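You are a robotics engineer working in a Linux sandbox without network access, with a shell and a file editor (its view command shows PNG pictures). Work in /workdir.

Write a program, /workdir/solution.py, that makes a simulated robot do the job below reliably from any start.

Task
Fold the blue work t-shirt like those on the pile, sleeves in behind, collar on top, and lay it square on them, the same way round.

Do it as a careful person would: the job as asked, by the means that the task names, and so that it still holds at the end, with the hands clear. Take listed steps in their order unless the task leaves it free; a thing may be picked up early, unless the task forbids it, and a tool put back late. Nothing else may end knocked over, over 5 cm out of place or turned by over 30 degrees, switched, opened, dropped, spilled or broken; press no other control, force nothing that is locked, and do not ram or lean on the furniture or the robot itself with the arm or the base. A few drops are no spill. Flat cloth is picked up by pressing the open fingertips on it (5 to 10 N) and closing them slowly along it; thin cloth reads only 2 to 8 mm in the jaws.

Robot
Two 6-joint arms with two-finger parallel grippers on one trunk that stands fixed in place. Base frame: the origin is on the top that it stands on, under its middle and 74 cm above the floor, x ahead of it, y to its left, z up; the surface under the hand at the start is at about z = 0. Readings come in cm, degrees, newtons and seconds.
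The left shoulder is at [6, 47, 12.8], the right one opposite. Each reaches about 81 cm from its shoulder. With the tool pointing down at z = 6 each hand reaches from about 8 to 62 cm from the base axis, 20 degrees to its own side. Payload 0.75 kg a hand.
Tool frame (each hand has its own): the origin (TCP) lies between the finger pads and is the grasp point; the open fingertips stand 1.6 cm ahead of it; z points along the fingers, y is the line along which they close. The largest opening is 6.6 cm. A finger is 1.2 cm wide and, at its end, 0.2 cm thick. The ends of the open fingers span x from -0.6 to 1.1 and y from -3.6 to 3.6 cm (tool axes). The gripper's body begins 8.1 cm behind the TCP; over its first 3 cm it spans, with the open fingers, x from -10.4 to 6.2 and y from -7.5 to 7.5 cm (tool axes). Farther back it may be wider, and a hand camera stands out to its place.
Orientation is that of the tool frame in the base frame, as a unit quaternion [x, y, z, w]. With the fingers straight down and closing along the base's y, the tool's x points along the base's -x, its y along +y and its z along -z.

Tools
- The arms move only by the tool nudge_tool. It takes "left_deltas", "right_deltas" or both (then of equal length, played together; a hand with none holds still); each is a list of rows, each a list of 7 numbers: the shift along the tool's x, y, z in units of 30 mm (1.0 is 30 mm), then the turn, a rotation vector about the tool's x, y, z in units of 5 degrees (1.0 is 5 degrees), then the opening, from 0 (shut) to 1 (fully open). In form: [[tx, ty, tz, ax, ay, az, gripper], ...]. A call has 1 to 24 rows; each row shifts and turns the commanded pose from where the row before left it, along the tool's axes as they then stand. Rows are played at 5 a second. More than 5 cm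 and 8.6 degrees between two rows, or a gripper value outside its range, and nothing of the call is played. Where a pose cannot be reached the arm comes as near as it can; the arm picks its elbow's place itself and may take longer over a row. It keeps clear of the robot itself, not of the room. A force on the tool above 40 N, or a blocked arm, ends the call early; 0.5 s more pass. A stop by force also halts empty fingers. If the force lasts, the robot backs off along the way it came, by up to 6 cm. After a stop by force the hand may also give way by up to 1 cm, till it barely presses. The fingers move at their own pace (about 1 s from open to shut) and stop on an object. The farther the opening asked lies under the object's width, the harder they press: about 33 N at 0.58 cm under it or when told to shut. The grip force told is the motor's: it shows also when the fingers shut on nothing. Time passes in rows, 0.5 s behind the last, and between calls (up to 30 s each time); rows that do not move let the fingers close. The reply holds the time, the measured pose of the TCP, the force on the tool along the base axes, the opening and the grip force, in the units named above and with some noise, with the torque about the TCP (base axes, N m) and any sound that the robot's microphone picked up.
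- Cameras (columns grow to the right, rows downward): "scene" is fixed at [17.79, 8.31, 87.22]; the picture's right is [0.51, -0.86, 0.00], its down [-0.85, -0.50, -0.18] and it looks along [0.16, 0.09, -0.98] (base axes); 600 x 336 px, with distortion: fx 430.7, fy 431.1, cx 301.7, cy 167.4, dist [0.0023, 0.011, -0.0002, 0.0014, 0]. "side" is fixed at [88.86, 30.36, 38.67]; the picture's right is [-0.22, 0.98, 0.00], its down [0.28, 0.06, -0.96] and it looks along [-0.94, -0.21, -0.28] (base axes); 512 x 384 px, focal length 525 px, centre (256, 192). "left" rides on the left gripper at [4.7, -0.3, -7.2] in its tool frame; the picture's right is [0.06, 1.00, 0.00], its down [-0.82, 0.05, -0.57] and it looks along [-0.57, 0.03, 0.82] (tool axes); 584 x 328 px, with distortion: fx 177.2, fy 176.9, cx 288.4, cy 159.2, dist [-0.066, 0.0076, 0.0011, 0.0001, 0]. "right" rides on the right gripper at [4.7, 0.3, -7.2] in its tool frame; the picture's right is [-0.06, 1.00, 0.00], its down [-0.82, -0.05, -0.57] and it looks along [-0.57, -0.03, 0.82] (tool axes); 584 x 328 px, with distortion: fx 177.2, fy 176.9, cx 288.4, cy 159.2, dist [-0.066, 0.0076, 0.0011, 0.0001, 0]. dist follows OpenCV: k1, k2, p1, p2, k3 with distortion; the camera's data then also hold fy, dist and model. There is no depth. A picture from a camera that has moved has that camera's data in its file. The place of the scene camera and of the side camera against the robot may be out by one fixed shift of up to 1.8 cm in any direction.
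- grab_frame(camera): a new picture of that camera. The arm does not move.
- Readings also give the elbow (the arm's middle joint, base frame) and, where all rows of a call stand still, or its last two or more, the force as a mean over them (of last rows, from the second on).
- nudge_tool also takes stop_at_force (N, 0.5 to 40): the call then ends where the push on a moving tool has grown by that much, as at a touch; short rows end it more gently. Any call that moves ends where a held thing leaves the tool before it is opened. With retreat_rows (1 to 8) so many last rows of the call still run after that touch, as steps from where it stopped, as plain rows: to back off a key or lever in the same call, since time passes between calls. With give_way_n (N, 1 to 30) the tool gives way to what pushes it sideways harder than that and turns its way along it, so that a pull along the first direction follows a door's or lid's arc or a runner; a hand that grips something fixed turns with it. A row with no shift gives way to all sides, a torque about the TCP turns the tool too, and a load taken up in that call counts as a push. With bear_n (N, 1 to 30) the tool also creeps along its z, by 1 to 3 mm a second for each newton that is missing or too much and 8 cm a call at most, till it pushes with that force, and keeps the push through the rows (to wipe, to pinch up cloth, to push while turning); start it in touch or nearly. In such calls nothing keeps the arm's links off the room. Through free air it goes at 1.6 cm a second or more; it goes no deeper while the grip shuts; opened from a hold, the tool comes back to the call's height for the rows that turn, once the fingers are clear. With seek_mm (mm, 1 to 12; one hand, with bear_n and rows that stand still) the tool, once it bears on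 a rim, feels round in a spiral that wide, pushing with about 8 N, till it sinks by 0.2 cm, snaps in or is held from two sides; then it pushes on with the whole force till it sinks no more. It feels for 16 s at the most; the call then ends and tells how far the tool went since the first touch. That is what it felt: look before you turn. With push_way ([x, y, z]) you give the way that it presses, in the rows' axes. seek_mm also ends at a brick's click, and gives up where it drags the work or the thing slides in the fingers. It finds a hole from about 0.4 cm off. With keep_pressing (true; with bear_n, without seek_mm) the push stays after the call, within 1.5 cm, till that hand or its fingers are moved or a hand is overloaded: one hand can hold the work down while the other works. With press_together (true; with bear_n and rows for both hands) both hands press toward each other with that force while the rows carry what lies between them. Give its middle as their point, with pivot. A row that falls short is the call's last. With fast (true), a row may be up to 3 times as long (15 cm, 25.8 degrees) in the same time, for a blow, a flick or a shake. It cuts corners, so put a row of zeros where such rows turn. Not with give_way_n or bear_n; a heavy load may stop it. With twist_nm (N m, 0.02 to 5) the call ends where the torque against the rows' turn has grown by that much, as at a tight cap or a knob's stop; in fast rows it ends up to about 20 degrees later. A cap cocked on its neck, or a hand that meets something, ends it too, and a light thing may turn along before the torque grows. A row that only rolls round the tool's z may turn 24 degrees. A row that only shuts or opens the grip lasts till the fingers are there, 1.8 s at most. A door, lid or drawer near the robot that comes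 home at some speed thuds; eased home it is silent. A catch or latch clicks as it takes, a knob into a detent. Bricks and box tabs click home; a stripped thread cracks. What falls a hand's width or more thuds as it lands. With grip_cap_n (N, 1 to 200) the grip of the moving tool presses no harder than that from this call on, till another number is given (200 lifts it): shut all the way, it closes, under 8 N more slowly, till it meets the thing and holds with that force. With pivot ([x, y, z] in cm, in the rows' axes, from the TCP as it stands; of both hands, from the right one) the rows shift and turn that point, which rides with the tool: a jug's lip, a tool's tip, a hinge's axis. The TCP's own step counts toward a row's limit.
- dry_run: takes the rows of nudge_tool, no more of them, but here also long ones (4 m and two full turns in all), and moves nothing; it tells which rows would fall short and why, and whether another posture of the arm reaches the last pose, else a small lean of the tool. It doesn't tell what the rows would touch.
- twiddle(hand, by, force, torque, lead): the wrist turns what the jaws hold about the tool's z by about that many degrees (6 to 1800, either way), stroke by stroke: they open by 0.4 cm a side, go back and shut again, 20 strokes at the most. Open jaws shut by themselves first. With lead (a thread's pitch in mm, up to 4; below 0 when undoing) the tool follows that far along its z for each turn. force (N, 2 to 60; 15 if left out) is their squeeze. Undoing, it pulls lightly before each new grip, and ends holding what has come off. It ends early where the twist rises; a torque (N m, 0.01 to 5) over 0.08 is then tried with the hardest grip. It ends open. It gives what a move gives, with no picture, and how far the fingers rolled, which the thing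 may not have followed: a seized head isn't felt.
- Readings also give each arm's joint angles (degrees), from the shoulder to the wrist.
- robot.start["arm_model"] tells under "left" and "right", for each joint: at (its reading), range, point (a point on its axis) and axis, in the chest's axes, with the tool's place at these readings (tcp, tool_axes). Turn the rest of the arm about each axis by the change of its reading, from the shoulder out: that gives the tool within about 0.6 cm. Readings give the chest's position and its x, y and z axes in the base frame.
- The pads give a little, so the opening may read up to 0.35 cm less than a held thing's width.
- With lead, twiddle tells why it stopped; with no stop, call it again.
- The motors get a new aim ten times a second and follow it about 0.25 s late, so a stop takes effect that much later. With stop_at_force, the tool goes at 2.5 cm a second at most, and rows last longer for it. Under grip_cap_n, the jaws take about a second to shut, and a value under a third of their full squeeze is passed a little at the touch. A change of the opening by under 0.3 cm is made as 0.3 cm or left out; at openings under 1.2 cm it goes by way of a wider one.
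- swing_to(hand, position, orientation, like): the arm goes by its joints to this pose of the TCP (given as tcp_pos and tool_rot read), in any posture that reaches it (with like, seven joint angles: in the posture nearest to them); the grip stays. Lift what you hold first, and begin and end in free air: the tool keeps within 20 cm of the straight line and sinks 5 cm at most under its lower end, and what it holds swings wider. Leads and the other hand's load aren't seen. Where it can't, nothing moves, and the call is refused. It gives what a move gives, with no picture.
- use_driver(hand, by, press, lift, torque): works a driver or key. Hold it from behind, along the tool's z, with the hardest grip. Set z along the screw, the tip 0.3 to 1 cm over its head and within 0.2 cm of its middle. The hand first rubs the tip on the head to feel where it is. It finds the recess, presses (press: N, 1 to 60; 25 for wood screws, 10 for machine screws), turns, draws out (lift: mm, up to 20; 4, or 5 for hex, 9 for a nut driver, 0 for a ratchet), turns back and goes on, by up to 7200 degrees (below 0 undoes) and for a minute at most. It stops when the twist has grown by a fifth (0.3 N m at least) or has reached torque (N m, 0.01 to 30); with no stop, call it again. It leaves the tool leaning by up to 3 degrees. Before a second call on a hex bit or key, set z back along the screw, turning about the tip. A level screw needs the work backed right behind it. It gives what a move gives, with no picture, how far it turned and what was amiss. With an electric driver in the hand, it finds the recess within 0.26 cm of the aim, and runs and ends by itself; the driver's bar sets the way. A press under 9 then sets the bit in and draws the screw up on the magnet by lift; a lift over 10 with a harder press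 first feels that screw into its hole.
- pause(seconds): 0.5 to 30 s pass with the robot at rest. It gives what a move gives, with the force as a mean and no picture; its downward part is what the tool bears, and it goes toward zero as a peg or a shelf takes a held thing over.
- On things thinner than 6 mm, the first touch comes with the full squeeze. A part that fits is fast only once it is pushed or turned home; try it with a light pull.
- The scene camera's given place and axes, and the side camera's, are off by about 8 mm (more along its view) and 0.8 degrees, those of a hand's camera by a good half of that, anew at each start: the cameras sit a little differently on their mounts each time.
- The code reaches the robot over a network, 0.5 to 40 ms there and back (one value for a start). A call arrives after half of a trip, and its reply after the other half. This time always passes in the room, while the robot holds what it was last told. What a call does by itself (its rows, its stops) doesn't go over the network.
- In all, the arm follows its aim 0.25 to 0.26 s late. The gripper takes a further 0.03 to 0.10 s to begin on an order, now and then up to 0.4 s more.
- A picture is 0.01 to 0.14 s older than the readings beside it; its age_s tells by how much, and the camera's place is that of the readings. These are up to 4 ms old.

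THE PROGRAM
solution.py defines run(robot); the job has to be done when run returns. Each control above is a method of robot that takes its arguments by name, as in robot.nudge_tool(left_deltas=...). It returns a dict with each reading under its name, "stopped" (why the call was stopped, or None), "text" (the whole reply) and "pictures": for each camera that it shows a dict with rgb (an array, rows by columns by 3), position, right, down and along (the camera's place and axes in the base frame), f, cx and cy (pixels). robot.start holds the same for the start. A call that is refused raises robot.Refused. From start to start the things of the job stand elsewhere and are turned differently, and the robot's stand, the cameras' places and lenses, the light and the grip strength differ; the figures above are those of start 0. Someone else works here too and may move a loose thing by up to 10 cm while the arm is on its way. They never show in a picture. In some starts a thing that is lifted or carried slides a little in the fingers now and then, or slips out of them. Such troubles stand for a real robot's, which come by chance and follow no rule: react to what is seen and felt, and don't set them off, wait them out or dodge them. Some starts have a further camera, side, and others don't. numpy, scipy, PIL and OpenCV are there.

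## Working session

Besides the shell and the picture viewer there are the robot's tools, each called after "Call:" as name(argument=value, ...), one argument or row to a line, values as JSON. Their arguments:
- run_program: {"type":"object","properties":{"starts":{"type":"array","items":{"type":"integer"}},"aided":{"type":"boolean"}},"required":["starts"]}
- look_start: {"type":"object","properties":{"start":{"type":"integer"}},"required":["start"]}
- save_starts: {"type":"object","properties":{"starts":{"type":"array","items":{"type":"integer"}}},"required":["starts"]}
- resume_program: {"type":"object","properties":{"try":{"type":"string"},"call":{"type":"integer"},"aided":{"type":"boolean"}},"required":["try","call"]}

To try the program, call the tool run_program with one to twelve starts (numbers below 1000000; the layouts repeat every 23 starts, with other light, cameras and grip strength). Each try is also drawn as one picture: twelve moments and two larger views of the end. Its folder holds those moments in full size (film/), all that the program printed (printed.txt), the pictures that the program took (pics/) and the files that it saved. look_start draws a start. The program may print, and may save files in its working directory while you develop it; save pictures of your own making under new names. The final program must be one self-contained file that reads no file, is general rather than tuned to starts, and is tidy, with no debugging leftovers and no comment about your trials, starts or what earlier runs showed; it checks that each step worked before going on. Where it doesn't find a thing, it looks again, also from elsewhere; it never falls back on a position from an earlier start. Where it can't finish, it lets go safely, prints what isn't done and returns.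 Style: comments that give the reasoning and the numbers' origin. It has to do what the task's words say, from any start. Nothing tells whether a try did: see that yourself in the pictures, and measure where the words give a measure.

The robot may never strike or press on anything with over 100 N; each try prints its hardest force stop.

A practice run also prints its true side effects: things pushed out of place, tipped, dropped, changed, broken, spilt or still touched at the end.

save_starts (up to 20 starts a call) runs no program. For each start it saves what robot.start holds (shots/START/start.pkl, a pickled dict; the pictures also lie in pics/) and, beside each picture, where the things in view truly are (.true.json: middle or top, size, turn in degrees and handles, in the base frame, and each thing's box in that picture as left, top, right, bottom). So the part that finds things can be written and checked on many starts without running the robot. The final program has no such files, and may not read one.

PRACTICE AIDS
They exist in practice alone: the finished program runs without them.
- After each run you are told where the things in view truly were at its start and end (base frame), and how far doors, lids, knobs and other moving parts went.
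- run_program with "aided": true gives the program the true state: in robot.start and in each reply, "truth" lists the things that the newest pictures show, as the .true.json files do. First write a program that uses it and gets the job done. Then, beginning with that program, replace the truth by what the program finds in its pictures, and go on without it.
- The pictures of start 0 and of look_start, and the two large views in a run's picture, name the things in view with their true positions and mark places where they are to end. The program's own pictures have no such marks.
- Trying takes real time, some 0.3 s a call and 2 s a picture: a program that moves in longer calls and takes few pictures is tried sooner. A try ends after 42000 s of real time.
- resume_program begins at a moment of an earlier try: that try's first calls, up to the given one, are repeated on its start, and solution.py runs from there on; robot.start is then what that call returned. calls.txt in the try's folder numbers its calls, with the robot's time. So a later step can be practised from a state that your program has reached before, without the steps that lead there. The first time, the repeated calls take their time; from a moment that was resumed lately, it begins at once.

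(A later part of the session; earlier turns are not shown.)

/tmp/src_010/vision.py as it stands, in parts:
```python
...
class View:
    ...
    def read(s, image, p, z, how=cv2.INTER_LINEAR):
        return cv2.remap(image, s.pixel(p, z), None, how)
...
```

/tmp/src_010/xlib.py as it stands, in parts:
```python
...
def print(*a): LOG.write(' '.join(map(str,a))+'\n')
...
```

View /workdir/out/b.png

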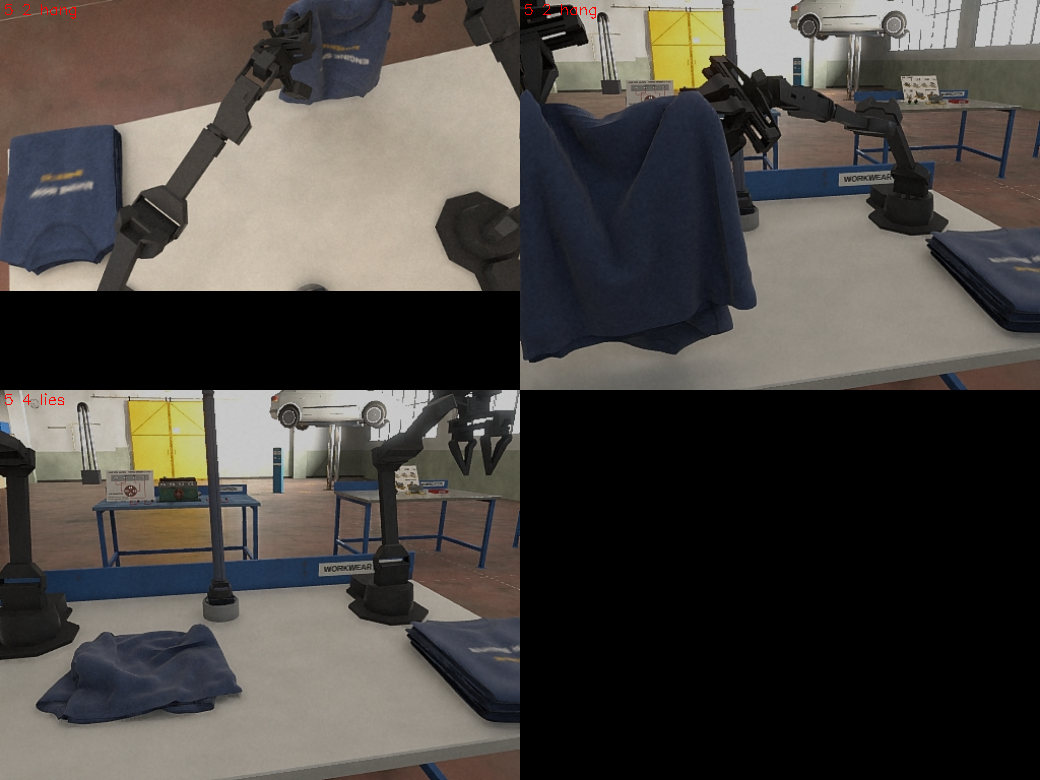

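View /workdir/out/a.png

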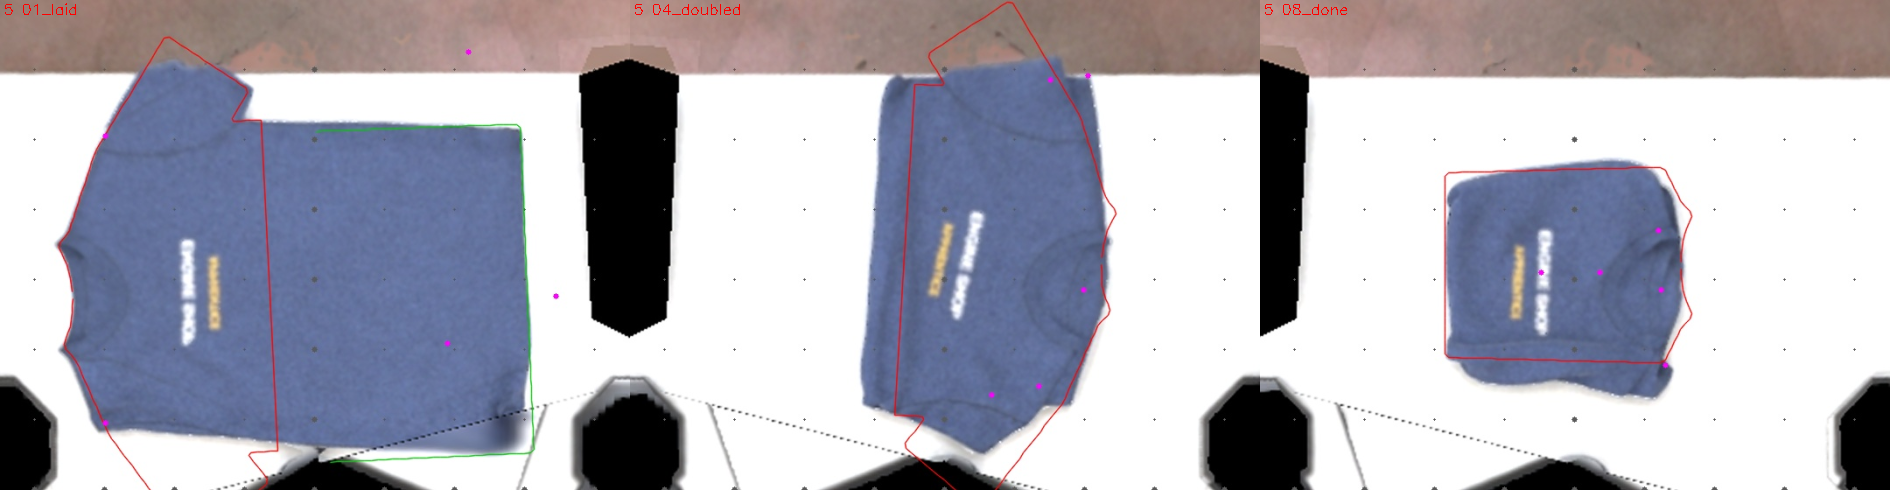

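```bash
cd /workdir; cat src/vision.py src/sight.py; cat src/dbg.py; python3 - <<'E'
import json,glob
f=sorted(glob.glob('/workdir/shots/5/pics/*scene*.true.json'))
print(f); print(open(f[0]).read()[:1500])
E
```

```text
import cv2, numpy as np
from scipy.optimize import least_squares
from scipy.spatial.transform import Rotation as Rot
from scipy import ndimage

UNSEEN, TABLE, CLOTH, BEYOND = 0, 1, 2, 3
PLATES = np.array([[6., 47.], [6., -47.]])
PLATE_HALF = 10.2
PX = 4.
MAP_X, MAP_Y = (-26., 82.), (-100., 100.)
GRID = np.stack(np.meshgrid(np.arange(*MAP_X, 1 / PX), np.arange(*MAP_Y, 1 / PX), indexing='ij'), -1)

def unit(v):
    v = np.asarray(v, float)
    return v / np.maximum(np.linalg.norm(v, axis=-1, keepdims=True), 1e-9)
def heading(deg):
    return np.stack([np.cos(np.radians(deg)), np.sin(np.radians(deg))], -1)
def angle(v):
    return float(np.degrees(np.arctan2(v[1], v[0])))
def cell(p):
    return (np.asarray(p, float)[..., :2] - [MAP_X[0], MAP_Y[0]]) * PX
def sample(image, p, order=0):
    return ndimage.map_coordinates(image, np.moveaxis(cell(p), -1, 0), order=order, mode='constant')

class View:
    def __init__(s, picture, side):
        s.flip = np.array([1., side, 1.])
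        s.pos = np.array(picture['position'], float) * s.flip
        s.axes = np.array([picture[k] for k in ('right', 'down', 'along')], float) * s.flip
        s.focal = np.array([picture['f'], picture.get('fy', picture['f'])])
        s.centre = np.array([picture['cx'], picture['cy']])
        s.dist = np.array(picture.get('dist', np.zeros(5)), float)
        rgb = cv2.GaussianBlur(np.asarray(picture['rgb'], np.float32), (0, 0), .7) + 3
        patch = s.read(rgb, GRID[cell([5, 0]).astype(int)[0]:cell([48, 0]).astype(int)[0]:4, 220:580:4], 0).reshape(-1, 3)
        patch = patch[patch.min(1) > 0]
        light = patch.sum(1)
        white = np.median(patch[light >= .8 * np.percentile(light, 95)], 0)
        s.rgb = rgb / white
        smooth = cv2.GaussianBlur(s.rgb, (0, 0), .8)
        blue, green = np.log(smooth[..., 2] / smooth[..., 0]), np.log(smooth[..., 1] / smooth[..., 0])
        light = s.rgb.mean(2)
        s.label = np.full(light.shape, UNSEEN, np.uint8)
        s.label[(blue < -.17) & (light > .15)] = BEYOND
        s.label[blue > .22] = CLOTH
        s.label[(blue > .22) & (green > .5)] = BEYOND
        s.label[(light > .64) & (np.abs(blue) < .17)] = TABLE
        s.edges = {k: s.outline(k) for k in (TABLE, CLOTH)}
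    def mirror(s):
        s.pos, s.axes = s.pos * [1, -1, 1], s.axes * [1, -1, 1]
    def pixel(s, p, z):
        q = (np.concatenate([p[..., :2], np.full_like(p[..., :1], z)], -1) - s.pos) @ s.axes.T
        xy = q[..., :2] / np.maximum(q[..., 2:], 1e-3)
        r = (xy * xy).sum(-1, keepdims=True)
        px = xy * (1 + s.dist[0] * r + s.dist[1] * r * r) * s.focal + s.centre
        return np.where(r < 6, px, -99).astype(np.float32)
    def read(s, image, p, z, how=cv2.INTER_LINEAR):
        return cv2.remap(image, s.pixel(p, z), None, how)
    def rays(s, px):
        K = np.array([[s.focal[0], 0, s.centre[0]], [0, s.focal[1], s.centre[1]], [0, 0, 1]])
        xy = cv2.undistortPoints(px.reshape(-1, 1, 2).astype(float), K, s.dist).reshape(-1, 2)
        return np.c_[xy, np.ones(len(xy))]
    def outline(s, kind):
        """Border of one kind: ray of each point, ray of a neighbour along the border and outside it, and what lies outside"""
        soft = cv2.GaussianBlur((s.label == kind).astype(np.float32), (0, 0), 1.2)
        gx, gy = cv2.Sobel(soft, cv2.CV_32F, 1, 0, scale=1 / 8), cv2.Sobel(soft, cv2.CV_32F, 0, 1, scale=1 / 8)
        inside = (soft > .5).astype(np.uint8)
        rim = inside > cv2.erode(inside, np.ones((3, 3), np.uint8))
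        rim[:4], rim[-4:], rim[:, :4], rim[:, -4:] = 0, 0, 0, 0
        v, u = np.nonzero(rim & (np.hypot(gx, gy) > .15))
        if not len(v): v, u = np.array([5]), np.array([5])
        g = np.c_[gx[v, u], gy[v, u]]
        out = -unit(g)
        px = np.c_[u, v] + out * ((soft[v, u] - .5) / np.maximum(np.linalg.norm(g, axis=1), .1))[:, None]
        beyond = ndimage.map_coordinates(s.label, (px + 3.5 * out).T[::-1], order=0, mode='nearest')
        return s.rays(px), s.rays(px + out[:, ::-1] * [1, -1]), s.rays(px + out), beyond
    def ground(s, rays, z, nudge=np.zeros(6)):
        d = rays @ s.axes @ Rot.from_rotvec(np.radians(nudge[:3])).as_matrix().T
        o = s.pos + nudge[3:]
        return o[:2] + d[:, :2] * ((o[2] - z) / np.maximum(-d[:, 2], .05))[:, None]
    def border(s, kind, z, nudge=np.zeros(6)):
        rays, along, out, beyond = s.edges[kind]
        p = s.ground(rays, z, nudge)
        t = unit(s.ground(along, z, nudge) - p)
        n = t[:, ::-1] * [1, -1]
        return p, n * np.sign(((s.ground(out, z, nudge) - p) * n).sum(1))[:, None], beyond
    def settle(s, nudge):
        s.axes, s.pos = s.axes @ Rot.from_rotvec(np.radians(nudge[:3])).as_matrix().T, s.pos + nudge[3:]

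SIDES = np.array([[1., 0], [-1, 0], [0, 1], [0, -1]])
SIDE_FROM = (44., 0., 40., 40.)
OCTAGON = heading(np.array([-135., -90, -45, 0, 45, 90, 135]))

def mode(values, width):
    v = np.sort(values)
    count = np.searchsorted(v, v + width) - np.arange(len(v))
    i = count.argmax()
    return float(np.median(v[i:i + count[i]])), int(count[i])

def register(views, spreads, table=None):
    """Correct the views' poses by the base plates and the table's edges."""
    fixed = table is not None
    table = np.array(table, float) if fixed else np.full(4, np.nan)
    x = np.zeros((len(views), 6))
    for gate in (6., 4., 2.5, 1.2, .7):
        found, seen = [], [[] for _ in SIDES]
        for i, v in enumerate(views):
            p, n, beyond = v.border(TABLE, .2, x[i])
            close = np.linalg.norm(p - v.pos[:2], axis=1) < 1.7 * v.pos[2]
            for centre in PLATES:
                for normal in OCTAGON:
                    d = p - centre
                    ok = close & (beyond == UNSEEN) & (n @ normal < -.95) & (np.abs(d @ [normal[1], -normal[0]]) < 3.2 + gate) & (np.abs(d @ normal - PLATE_HALF) < gate)
                    if ok.sum() >= 4:
                        middle, count = mode(d[ok] @ normal, 1.)
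                        ok &= np.abs(d @ normal - middle) < .6
                        found.append((i, v.edges[TABLE][0][ok], normal, centre @ normal + PLATE_HALF, None, min(1, count / 15)))
            for k, normal in enumerate(SIDES):
                ok = close & (beyond == BEYOND) & (n @ normal > .96) & (p @ normal > SIDE_FROM[k])
                if fixed:
                    ok &= np.abs(p @ normal - table[k]) < 2 * gate
                if ok.sum() >= 25:
                    middle, count = mode(p[ok] @ normal, gate)
                    ok &= np.abs(p @ normal - middle) < gate
                    if count >= 25:
                        found.append((i, v.edges[TABLE][0][ok], normal, None, k, 1.5))
                        seen[k].append(middle)
        if not fixed:
            table = np.array([np.median(m) if m else np.nan for m in seen])
        found = [(i, rays[::max(1, len(rays) // 25)], *rest) for i, rays, *rest in found]
        def residuals(z):
            nudges, sides = z[:-4].reshape(-1, 6), z[-4:]
            r = [((views[i].ground(rays, .2, nudges[i]) @ normal) - (at if k is None else sides[k])) * weight / .15 / np.sqrt(len(rays))
                 for i, rays, normal, at, k, weight in found]
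            return np.concatenate(r + [(nudges / spreads).ravel(), (sides - np.nan_to_num(table)) * (20 if fixed else .01)])
        z = least_squares(residuals, np.r_[x.ravel(), np.nan_to_num(table)], loss='soft_l1', max_nfev=8).x
        x = z[:-4].reshape(-1, 6)
        if not fixed:
            table = np.where(np.isnan(table), np.nan, z[-4:])
    for v, nudge in zip(views, x):
        v.settle(nudge)
    for i, v in enumerate(views):
        v.nudge = x[i]
        v.marks = (sum(f[0] == i and f[4] is None for f in found), sum(f[0] == i and f[4] is not None for f in found))
    return table
SCENE_SPREAD = np.array([.7, .7, .7, 1.2, 1.2, 1.6])
HAND_SPREAD = np.array([3., 3., 3., .6, .6, .6])
from vision import *

class Outline:
    """A closed pattern outline as points 1 cm apart with outward normals. Axes: across the shirt, and toward its collar."""
    def __init__(s, half):
        half = np.array(half, float) * [1, -1]
        s.corners = np.r_[half, half[::-1] * [-1, 1]]
        points, normals = [], []
        for a, b in zip(s.corners, np.roll(s.corners, -1, 0)):
            n = int(round(np.linalg.norm(b - a)))
            points += [a + (b - a) * (k + .5) / n for k in range(n)]
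            normals += [unit(b - a)[::-1] * [-1, 1]] * n
        s.points, s.normals = np.array(points), np.array(normals)
        s.u, s.v = s.points[:, 0], -s.points[:, 1]

TOP = [(0, 1.8), (4, 1.4), (7.3, 0), (8.8, 1.6)]
LENGTH, HALF_BODY, HALF_FOLDED, FOLDED_LENGTH = 65., 23.5, 14., 35.4
SHIRT = Outline(TOP + [(20.3, 6), (36.5, 17), (28, 28.5), (23.7, 25.5), (HALF_BODY, LENGTH)])
PILE = Outline(np.array(TOP + [(HALF_FOLDED, 4.2), (13.2, FOLDED_LENGTH)]) - [0, FOLDED_LENGTH / 2])
PILE_TOP = 5.9

def turned(p, deg):
    c, s = heading(deg)
    return np.asarray(p, float) @ np.array([[c, s], [-s, c]])
def placed(pose, p):
    return turned(p, pose[2]) + pose[:2]
def local(pose, p):
    return turned(np.asarray(p, float) - pose[:2], -pose[2])
def spot(pose, u, v):
    return placed(pose, [u, -v])
def wrap(deg, turn=360):
    return (deg + turn / 2) % turn - turn / 2
def mirrored(pose):
    return np.array([pose[0], -pose[1], wrap(180 - pose[2])])
def signed_distance(mask):
    inside, outside = (cv2.distanceTransform(m.astype(np.uint8), cv2.DIST_L2, 5) for m in (mask, ~mask))
    return cv2.GaussianBlur(np.where(mask, .5 - inside, outside - .5) / PX, (0, 0), 1.)
def filled(polygon):
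    mask = np.zeros(GRID.shape[:2], np.uint8)
    cv2.fillPoly(mask, [np.round(cell(polygon)[:, ::-1] * 16).astype(np.int32)], 1, shift=4)
    return mask > 0
PILE_DISTANCE = signed_distance(filled(PILE.corners + [25, 0]))
def from_pile(pose, p):
    q = cell(local(pose, p) + [25, 0])
    return ndimage.map_coordinates(PILE_DISTANCE, np.moveaxis(q, -1, 0), order=1, mode='nearest')

class Plan:
    """The cloth at one height, seen from above and merged from all views."""
    def __init__(s, views, table, z=.4, pile=None, hanging=False):
        s.views = views
        vote, weight, free = (np.zeros(GRID.shape[:2], np.float32) for _ in range(3))
        s.rgb, colour_weight = np.zeros((*GRID.shape[:2], 3), np.float32), vote + 1e-6
        for v in views:
            says = cv2.GaussianBlur(np.float32([0, -1, 1, -1])[v.label], (0, 0), .7)
            says = v.read(says, GRID, z)
            if pile is not None:
                rim = placed(pile, PILE.corners * 1.1)
                shadow = np.r_[rim, v.pos[:2] + (rim - v.pos[:2]) * v.pos[2] / (v.pos[2] - PILE_TOP - 1)]
                says[filled(cv2.convexHull(shadow.astype(np.float32))[:, 0])] = 0
            sharp = (v.focal[0] * v.pos[2] / (((GRID - v.pos[:2])**2).sum(-1) + v.pos[2]**2))**3
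            vote, weight, free = vote + says * sharp, weight + np.abs(says) * sharp, np.minimum(free, says)
            s.rgb += v.read(v.rgb, GRID, z) * (np.abs(says) * sharp)[..., None]
            colour_weight += np.abs(says) * sharp
        s.rgb /= colour_weight[..., None]
        far, near, left, right = np.nan_to_num(table, nan=99) - .7
        x, y = GRID[..., 0], GRID[..., 1]
        top = (x < min(far, 70)) & (x > -min(near, 12)) & (y < left) & (y > -right) & (np.hypot(x, y) > 5)
        s.known = top & (weight > .3)
        cloth = s.known & (vote > 0)
        if hanging:
            cloth &= free > -.5
        cloth = ndimage.binary_fill_holes(cv2.morphologyEx(cloth.astype(np.uint8), cv2.MORPH_OPEN, np.ones((3, 3), np.uint8)))
        parts, count = ndimage.label(cloth)
        sizes = np.bincount(parts.ravel(), minlength=2)[1:] / PX**2
        s.cloth = np.isin(parts, 1 + np.flatnonzero(sizes > max(15, .15 * sizes.max())))
        s.known |= s.cloth
        s.area = s.cloth.sum() / PX**2
        s.evidence = np.where(s.cloth, 1., np.where(s.known, -1., 0.)).astype(np.float32)
        nearest = ndimage.distance_transform_edt(~s.known, return_distances=False, return_indices=True)
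        s.distance = signed_distance(s.cloth[tuple(nearest)]).clip(-99, 99)
        s.slope = np.gradient(cv2.GaussianBlur(s.distance, (0, 0), 2.), 1 / PX)
        s.trusted = cv2.erode(s.known.astype(np.uint8), np.ones((3, 3), np.uint8))

    def search(s, points, normals, turns, anchor=None, solid=None):
        """Pose at which cloth lies just inside the given outline points and none just outside."""
        step, reach = int(PX), int(np.linalg.norm(points, axis=1).max()) + 5
        coarse = cv2.GaussianBlur(s.evidence, (0, 0), 2.)[::step, ::step]
        best = -np.inf, None
        for turn in turns:
            kernel = np.zeros((2 * reach + 1,) * 2, np.float32)
            for offset in (-3, -1.2, 1.2, 3):
                np.add.at(kernel, tuple(np.round(turned(points + offset * normals, turn) + reach).astype(int).T), -np.sign(offset) / 4 / len(points))
            if solid is not None:
                np.add.at(kernel, tuple(np.round(turned(solid, turn) + reach).astype(int).T), 1 / len(solid))
            score = cv2.filter2D(coarse, -1, kernel, borderType=cv2.BORDER_CONSTANT)
            if anchor is not None:
                point, at, slack = anchor
                score -= .1 * (np.linalg.norm(GRID[::step, ::step] + turned(point, turn) - at, axis=-1) / slack)**2
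            i = np.unravel_index(score.argmax(), score.shape)
            if score[i] > best[0]:
                best = score[i], np.r_[GRID[::step, ::step][i], turn]
        return best[1]

    def fit(s, points, normals, pose, weights=1.):
        """Refine a pose; also gives the share of the points in view that lie within 1 cm of the cloth's edge."""
        pose, middle = np.array(pose, float), np.average(points, 0, np.ones(len(points)) * weights)
        for gate in (3, 3, 2, 2, 1.5, 1, 1, .7, .7, .7):
            p, n, pivot = placed(pose, points), turned(normals, pose[2]), placed(pose, middle)
            miss, seen = sample(s.distance, p, 1), sample(s.trusted, p) * weights
            facing = (np.stack([sample(g, p, 1) for g in s.slope], -1) * n).sum(1) > .6
            w = seen * facing / (1 + (miss / gate)**2)**2
            arm = p - pivot
            J = np.c_[n, np.radians(arm[:, 0] * n[:, 1] - arm[:, 1] * n[:, 0])]
            move = np.linalg.solve(J.T @ (J * w[:, None]) + np.diag([.5, .5, .02]), -J.T @ (w * miss))
            pose[2] += move[2]
            pose[:2] = pivot + move[:2] - turned(middle, pose[2])
        return pose, float((seen * facing * (np.abs(miss) < 1)).sum() / max(seen.sum(), .6 * np.sum(np.ones(len(points)) * weights)))

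    def fit_near(s, outline, pose, u, v, radius):
        return s.fit(outline.points, outline.normals, pose, np.exp(-(np.hypot(outline.u - u, outline.v - v) / radius)**4))

    def fit_part(s, part, pose):
        return s.fit(SHIRT.points[part], SHIRT.normals[part], pose)

    def rim(s, start, direction):
        """Where the cloth ends, going from start in this direction (degrees): the median of three rays 1 cm apart."""
        steps = np.arange(0, 60, .1)
        rays = start + np.arange(-1, 2)[:, None, None] * heading(direction + 90) + steps[:, None] * heading(direction)
        outside = sample(s.distance, rays, 1) >= 0
        outside[:, -1] = True
        return start + np.median(steps[outside.argmax(1)]) * heading(direction)

    def ink(s, within):
        """Places of the white and of the yellow lettering."""
        red, blue = s.rgb[..., 0], s.rgb[..., 2]
        inked = within & (red > 1.6 * np.median(red[within]))
        yellow = inked & (red > 1.15 * blue)
        return GRID[inked & (blue > 1.25 * np.median(blue[within]))], GRID[yellow]

def find_pile(views, table, guess=None, top=PILE_TOP):
    plan = Plan(views, table, top)
    solid = np.mgrid[-12:12.1:2, -14:16.1:2].reshape(2, -1).T * [1, -1]
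    if guess is None:
        pose = plan.search(PILE.points, PILE.normals, range(0, 360, 6), solid=solid)
        white, yellow = plan.ink(plan.cloth & (from_pile(pose, GRID) < -4))
        if len(white) and len(yellow) and local(pose, white.mean(0))[1] < local(pose, yellow.mean(0))[1]:
            pose[2] += 180
    else:
        pose = plan.search(PILE.points, PILE.normals, guess[2] + np.arange(-24, 25, 6), (np.zeros(2), guess[:2], 10), solid)
    for gate in (4, 2, 1.2):
        rims, weights = [], []
        for v in views:
            rays, _, _, beyond = v.edges[TABLE]
            p = np.stack([v.ground(rays, z) for z in np.linspace(.6, top - .4, 4)])
            ok = (np.abs(from_pile(pose, p).min(0)) < gate) & (beyond == CLOTH)
            rims.append(p[:, ok])
            weights.append(np.full(ok.sum(), v.focal[0] / np.linalg.norm(v.pos - [*pose[:2], 0]) / 5))
        rims, weights = np.concatenate(rims, 1), np.concatenate(weights)
        if len(weights) < 40:
            return None, 0.
        pose = least_squares(lambda q: from_pile(q, rims).min(0) * weights, pose, loss='cauchy', f_scale=.4, diff_step=1e-3, x_scale=[1, 1, 4]).x
    pose[2] = wrap(pose[2])
    return pose, float(sample(plan.evidence, placed(pose, solid)).mean())
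import time, os, pickle, numpy as np, cv2
import sight as S
LOG=open('log.txt','a',buffering=1); T0=time.time()
try: ST=int(os.getcwd().split('start')[-1].split('_')[0])
except ValueError: ST=0
LOOKS=[]
def log(*a): LOG.write(' '.join(map(str,a))+'\n')
def rr(v,n=1): return np.round(np.array(v,float),n).tolist()
def log_move(s,hands,n):
    L=s.last
    log(f"t={L['time']} w={time.time()-T0:.0f} n={n}", *[f"{h}{rr(s.pose[h][[0,1,2,3]])} t{np.degrees(np.arccos(np.clip(-s.rot[h].apply([0,0,1])[2],-1,1))):.0f} e{rr(s.at(h)-s.pose[h][:3])} F{rr(s.mirror(L[s.name[h]+'_contact_force']),0)} o{s.opening(h)}" for h in hands])
    ex=[l for l in L['text'].split('\n') if l.strip() and (not l.startswith(('left','right','time','chest','stops so')) or 'reach' in l)]
    if ex: log('    >>',ex)
def remember(job,replies):
    tr={}
    for r in replies:
        for t in r.get('truth',[]):
            if t['name'].startswith('blue'): tr['tee']=t
            elif t['name'].startswith('folded') and t['centre'][2]>4: tr['pile']=t
    LOOKS.append(dict(cams=[list(r['pictures'])[0] for r in replies],side=job.arms.side,truth=tr,table=job.table,pile=job.pile,pose={h:q.copy() for h,q in job.arms.pose.items()},tag=None))
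    pickle.dump(LOOKS,open('looks.pkl','wb'))
    if 'tee' in tr: t=tr['tee']; log('  # truth',{k:t[k] for k in ('centre','own_corners','neck','lies_open','top_z') if k in t},tr.get('pile',{}).get('centre'),tr.get('pile',{}).get('yaw'))
def draw(plan,lines=(),dots=(),truth=None,side=1):
    im=np.clip(plan.rgb*300,0,255).astype(np.uint8)[:,:,::-1].copy(); im=cv2.resize(im,None,fx=2,fy=2,interpolation=cv2.INTER_CUBIC)
    C=lambda p:(S.cell(np.array(p,float))[...,::-1]*2+.5).round().astype(np.int32)
    for x in range(0,70,10):
        for y in range(-80,81,10): cv2.circle(im,tuple(C([x,y]).tolist()),3 if x*y==0 else 1,(90,90,90),-1)
    for l,c in zip(lines,[(0,0,255),(0,200,0),(0,160,255),(255,0,255)]*3): cv2.polylines(im,[C(l)],False,c,1,cv2.LINE_AA)
    for d in dots: cv2.circle(im,tuple(C(d).tolist()),4,(0,255,255),-1)
    if truth and 'tee' in truth:
        for k in truth['tee']['own_corners']+[truth['tee']['neck']]: cv2.circle(im,tuple(C([k[0],k[1]*side]).tolist()),3,(255,0,255),-1)
    return im[::-1,::-1]
def note(tag,plan,lines=(),dots=(),**kw):
    L=LOOKS[-1]; L['tag']=tag; pickle.dump(LOOKS,open('looks.pkl','wb'))
    log('  #',len(LOOKS)-1,tag,{k:rr(v,2) for k,v in kw.items()},'area',round(plan.area),'dots',rr(dots))
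    cv2.imwrite(f'v{len(LOOKS)-1:02d}_{tag}.jpg',draw(plan,lines,dots,L['truth'],L['side']))
def snap(job,tag,cams=('scene','side')):
    rs=[]
    for c in cams:
        try: rs.append(job.robot.grab_frame(camera=c))
        except job.robot.Refused: pass
    remember(job,rs); LOOKS[-1]['tag']=tag; pickle.dump(LOOKS,open('looks.pkl','wb')); log('  #',len(LOOKS)-1,tag)
['/workdir/shots/5/pics/000_scene.true.json']
{"time_s": 0.0, "things": [{"name": "blue work t-shirt", "centre": [39.6, -20.9, 4.4], "corners": [[28.9, -14.8, 3.6], [37.2, -33.4, 0.9], [54.7, -22.3, 0.7], [46.3, -8.4, 0.8]], "top_z": 11.7, "own_corners": [[37.7, -27.6, 0.1], [46.3, -8.4, 0.8], [47.4, -18.6, 0.1], [44.8, -21.6, 0.1]], "lies_open": 0.14, "neck": [49.1, -17.6, 0.1], "box": [337, 106, 448, 205]}, {"name": "folded blue t-shirt", "centre": [31.1, 20.2, 4.9], "size": [28.6, 37.2, 2.0], "yaw": 78.0, "tilt": 0, "foot_top_z": [3.9, 5.9], "box": [163, 154, 298, 318]}, {"name": "folded blue t-shirt", "centre": [30.0, 20.1, 2.9], "size": [28.6, 37.2, 2.0], "yaw": 79.0, "tilt": 0, "foot_top_z": [1.6, 4.1], "box": [199, 160, 301, 320]}, {"name": "folded blue t-shirt", "centre": [30.7, 20.3, 0.9], "size": [28.6, 37.2, 2.0], "yaw": 76.0, "tilt": 0, "foot_top_z": [-0.4, 2.2]}]}
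```

```bash
cd /workdir; cat > tools/geo.py <<'E'
import numpy as np, sys
from scipy.optimize import differential_evolution
def hd(d): return np.array([np.cos(np.radians(d)),np.sin(np.radians(d))])
def spot(p,u,v): return p[:2]+u*hd(p[2])-v*hd(p[2]+90)
SH={1:np.array([6,47.]),-1:np.array([6,-47.])}
def seg(a,b):
    t=np.clip(-a@(b-a)/((b-a)@(b-a)),0,1); return np.linalg.norm(a+t*(b-a))
def rectd(p,u0,u1,v0,v1,q):
    d=q-p[:2]; u=d@hd(p[2]); v=-d@hd(p[2]+90)
    a=np.maximum(u0-u,u-u1); b=np.maximum(v0-v,v-v1)
    return np.hypot(np.maximum(a,0),np.maximum(b,0))+np.minimum(np.maximum(a,b),0)
def reach(h,p,hi,lo=17): 
    r=np.linalg.norm(p-SH[h]); return min(hi-r,r-lo,np.linalg.norm(p)-10,seg(SH[h],p)-6)
def order(pP,pN): 
    return (pP-pN)[1]/np.linalg.norm(pP-pN)*30+10
def margins(z,phi,far,near,dsign,foldhand):
    D=np.array([z[0],z[1],z[2]]); pile=np.array([z[3],z[4],phi+z[5]]); pile[:2]=spot(pile,0,-18)
    m={}
    m['dstart']=min(reach(h,spot(D,22*h*dsign,-1),75) for h in(1,-1))
    m['dend']=min(reach(h,spot(D,22*h*dsign,35),71) for h in(1,-1))
    m['dmid']=min(seg(spot(D,22*h,-1),spot(D,22*h,35))-9 for h in(1,-1))
    m['dord']=order(spot(D,22*dsign,0),spot(D,-22*dsign,0))
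    m['foot']=min([rectd(D,-24,24,2,37,SH[h])-10 for h in(1,-1)]+[rectd(D,-24,24,2,37,np.zeros(2))-4]+[far-spot(D,u,v)[0] for u in(-19,19) for v in(3,37)])
    V={foldhand:33,-foldhand:11}
    m['pinch']=min(reach(h,spot(D,13*near,V[h]),63) for h in(1,-1))
    m['pord']=order(spot(D,0,V[1]),spot(D,0,V[-1]))
    m['cord']=order(spot(pile,0,V[1]),spot(pile,0,V[-1]))
    m['high']=min(reach(h,spot(pile,near*14,V[h]),67) for h in(1,-1))
    m['rev']=min(reach(h,spot(pile,-near*11,V[h]),75) for h in(1,-1))
    m['end']=min(reach(h,spot(pile,near*11.5,V[h]),65) for h in(1,-1))
    pts=np.array([spot(pile,u,v) for u in(-14.3,0,14.3) for v in(1,12,24,37)])
    m['apart']=min(rectd(D,-24,24,0,37,pts).min(),rectd(D,-29,29,10,27,pts).min())-2
    m['pile']=min([far-12-spot(pile,0,18)[0],rectd(pile,-14.3,14.3,0,37,np.zeros(2))-7]+[rectd(pile,-14.3,14.3,0,37,SH[h])-13 for h in(1,-1)])
    return m
far=float(sys.argv[1])
for phi in eval(sys.argv[2]):
  res=[]
  for near in(1,-1):
    for dsign in(1,-1):
      for fh in(1,-1):
        r=differential_evolution(lambda z:-min(margins(z,phi,far,near,dsign,fh).values()),[(5,60),(-50,30),((-110,110) if dsign<0 else (70,290)) if 0 else (-180,180),(15,50),(0,45),(-12,12)],seed=1,maxiter=50,popsize=12,tol=.01,polish=False)
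        res.append((-r.fun,near,dsign,fh,r.x))
  res.sort(key=lambda t:-t[0])
  for t in res[:2]: print(phi,round(t[0],1),t[1:4],np.round(t[4]),{k:round(float(v)) for k,v in margins(t[4],phi,far,*t[1:4]).items() if v<t[0]+2},flush=True)
E
(timeout 560 python3 tools/geo.py 59.5 "[90,135,180]" > out/g1.txt &  timeout 560 python3 tools/geo.py 73 "[-90,-135,180]" > out/g2.txt; wait); cat out/g1.txt out/g2.txt
```

```text
90 0.2 (-1, -1, 1) [ 59. -25. -92.  22.  18.  11.] {'dstart': 1, 'dend': 1, 'pinch': 2, 'rev': 0, 'apart': 0, 'pile': 0}
90 -1.4 (-1, -1, -1) [  5. -10. -59.  35.   3.  -2.] {'foot': -1, 'rev': 1}
135 2.4 (-1, -1, 1) [ 59. -21. -88.  22.  21.  -8.] {'dstart': 4, 'dend': 2, 'foot': 2, 'pinch': 3, 'rev': 2, 'apart': 2, 'pile': 3}
135 -0.9 (1, 1, 1) [ 20. -41. 133.  48.  12.  12.] {'dstart': -1, 'foot': -1, 'pinch': 0, 'high': 1, 'end': -1, 'apart': 1, 'pile': 0}
180 -0.2 (1, 1, 1) [ 16. -32. 116.  32.  21.  -5.] {'dstart': 0, 'pinch': 0, 'high': 0, 'end': 2, 'apart': 0}
180 -1.4 (1, -1, 1) [   5.   10. -121.   35.   13.   -1.] {'foot': -1}
-90 0.1 (1, 1, -1) [ 20. -27. 101.  24.  20.  12.] {'dstart': 0, 'pinch': 0, 'rev': 0, 'apart': 0, 'pile': 1}
-90 -0.4 (1, 1, 1) [ 22. -42. 138.  26.  12.  11.] {'dstart': 0, 'pinch': 0, 'rev': 0, 'apart': 0}
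-135 -0.9 (-1, -1, 1) [ 59. -27. -91.  17.  11.  -5.] {'dstart': 0, 'dend': 1, 'pinch': -1, 'high': 0, 'end': 0, 'apart': -1, 'pile': -1}
-135 -1.0 (1, 1, 1) [  6. -37. 137.  43.   5.  -2.] {'dstart': -1, 'dmid': -1, 'foot': -1}
180 1.3 (1, 1, 1) [ 26. -40. 141.  37.  20.   1.] {'dstart': 1, 'pinch': 2, 'rev': 1, 'end': 2, 'apart': 2}
180 -1.4 (1, -1, 1) [   5.   10. -120.   32.    4.   -5.] {'foot': -1}
```

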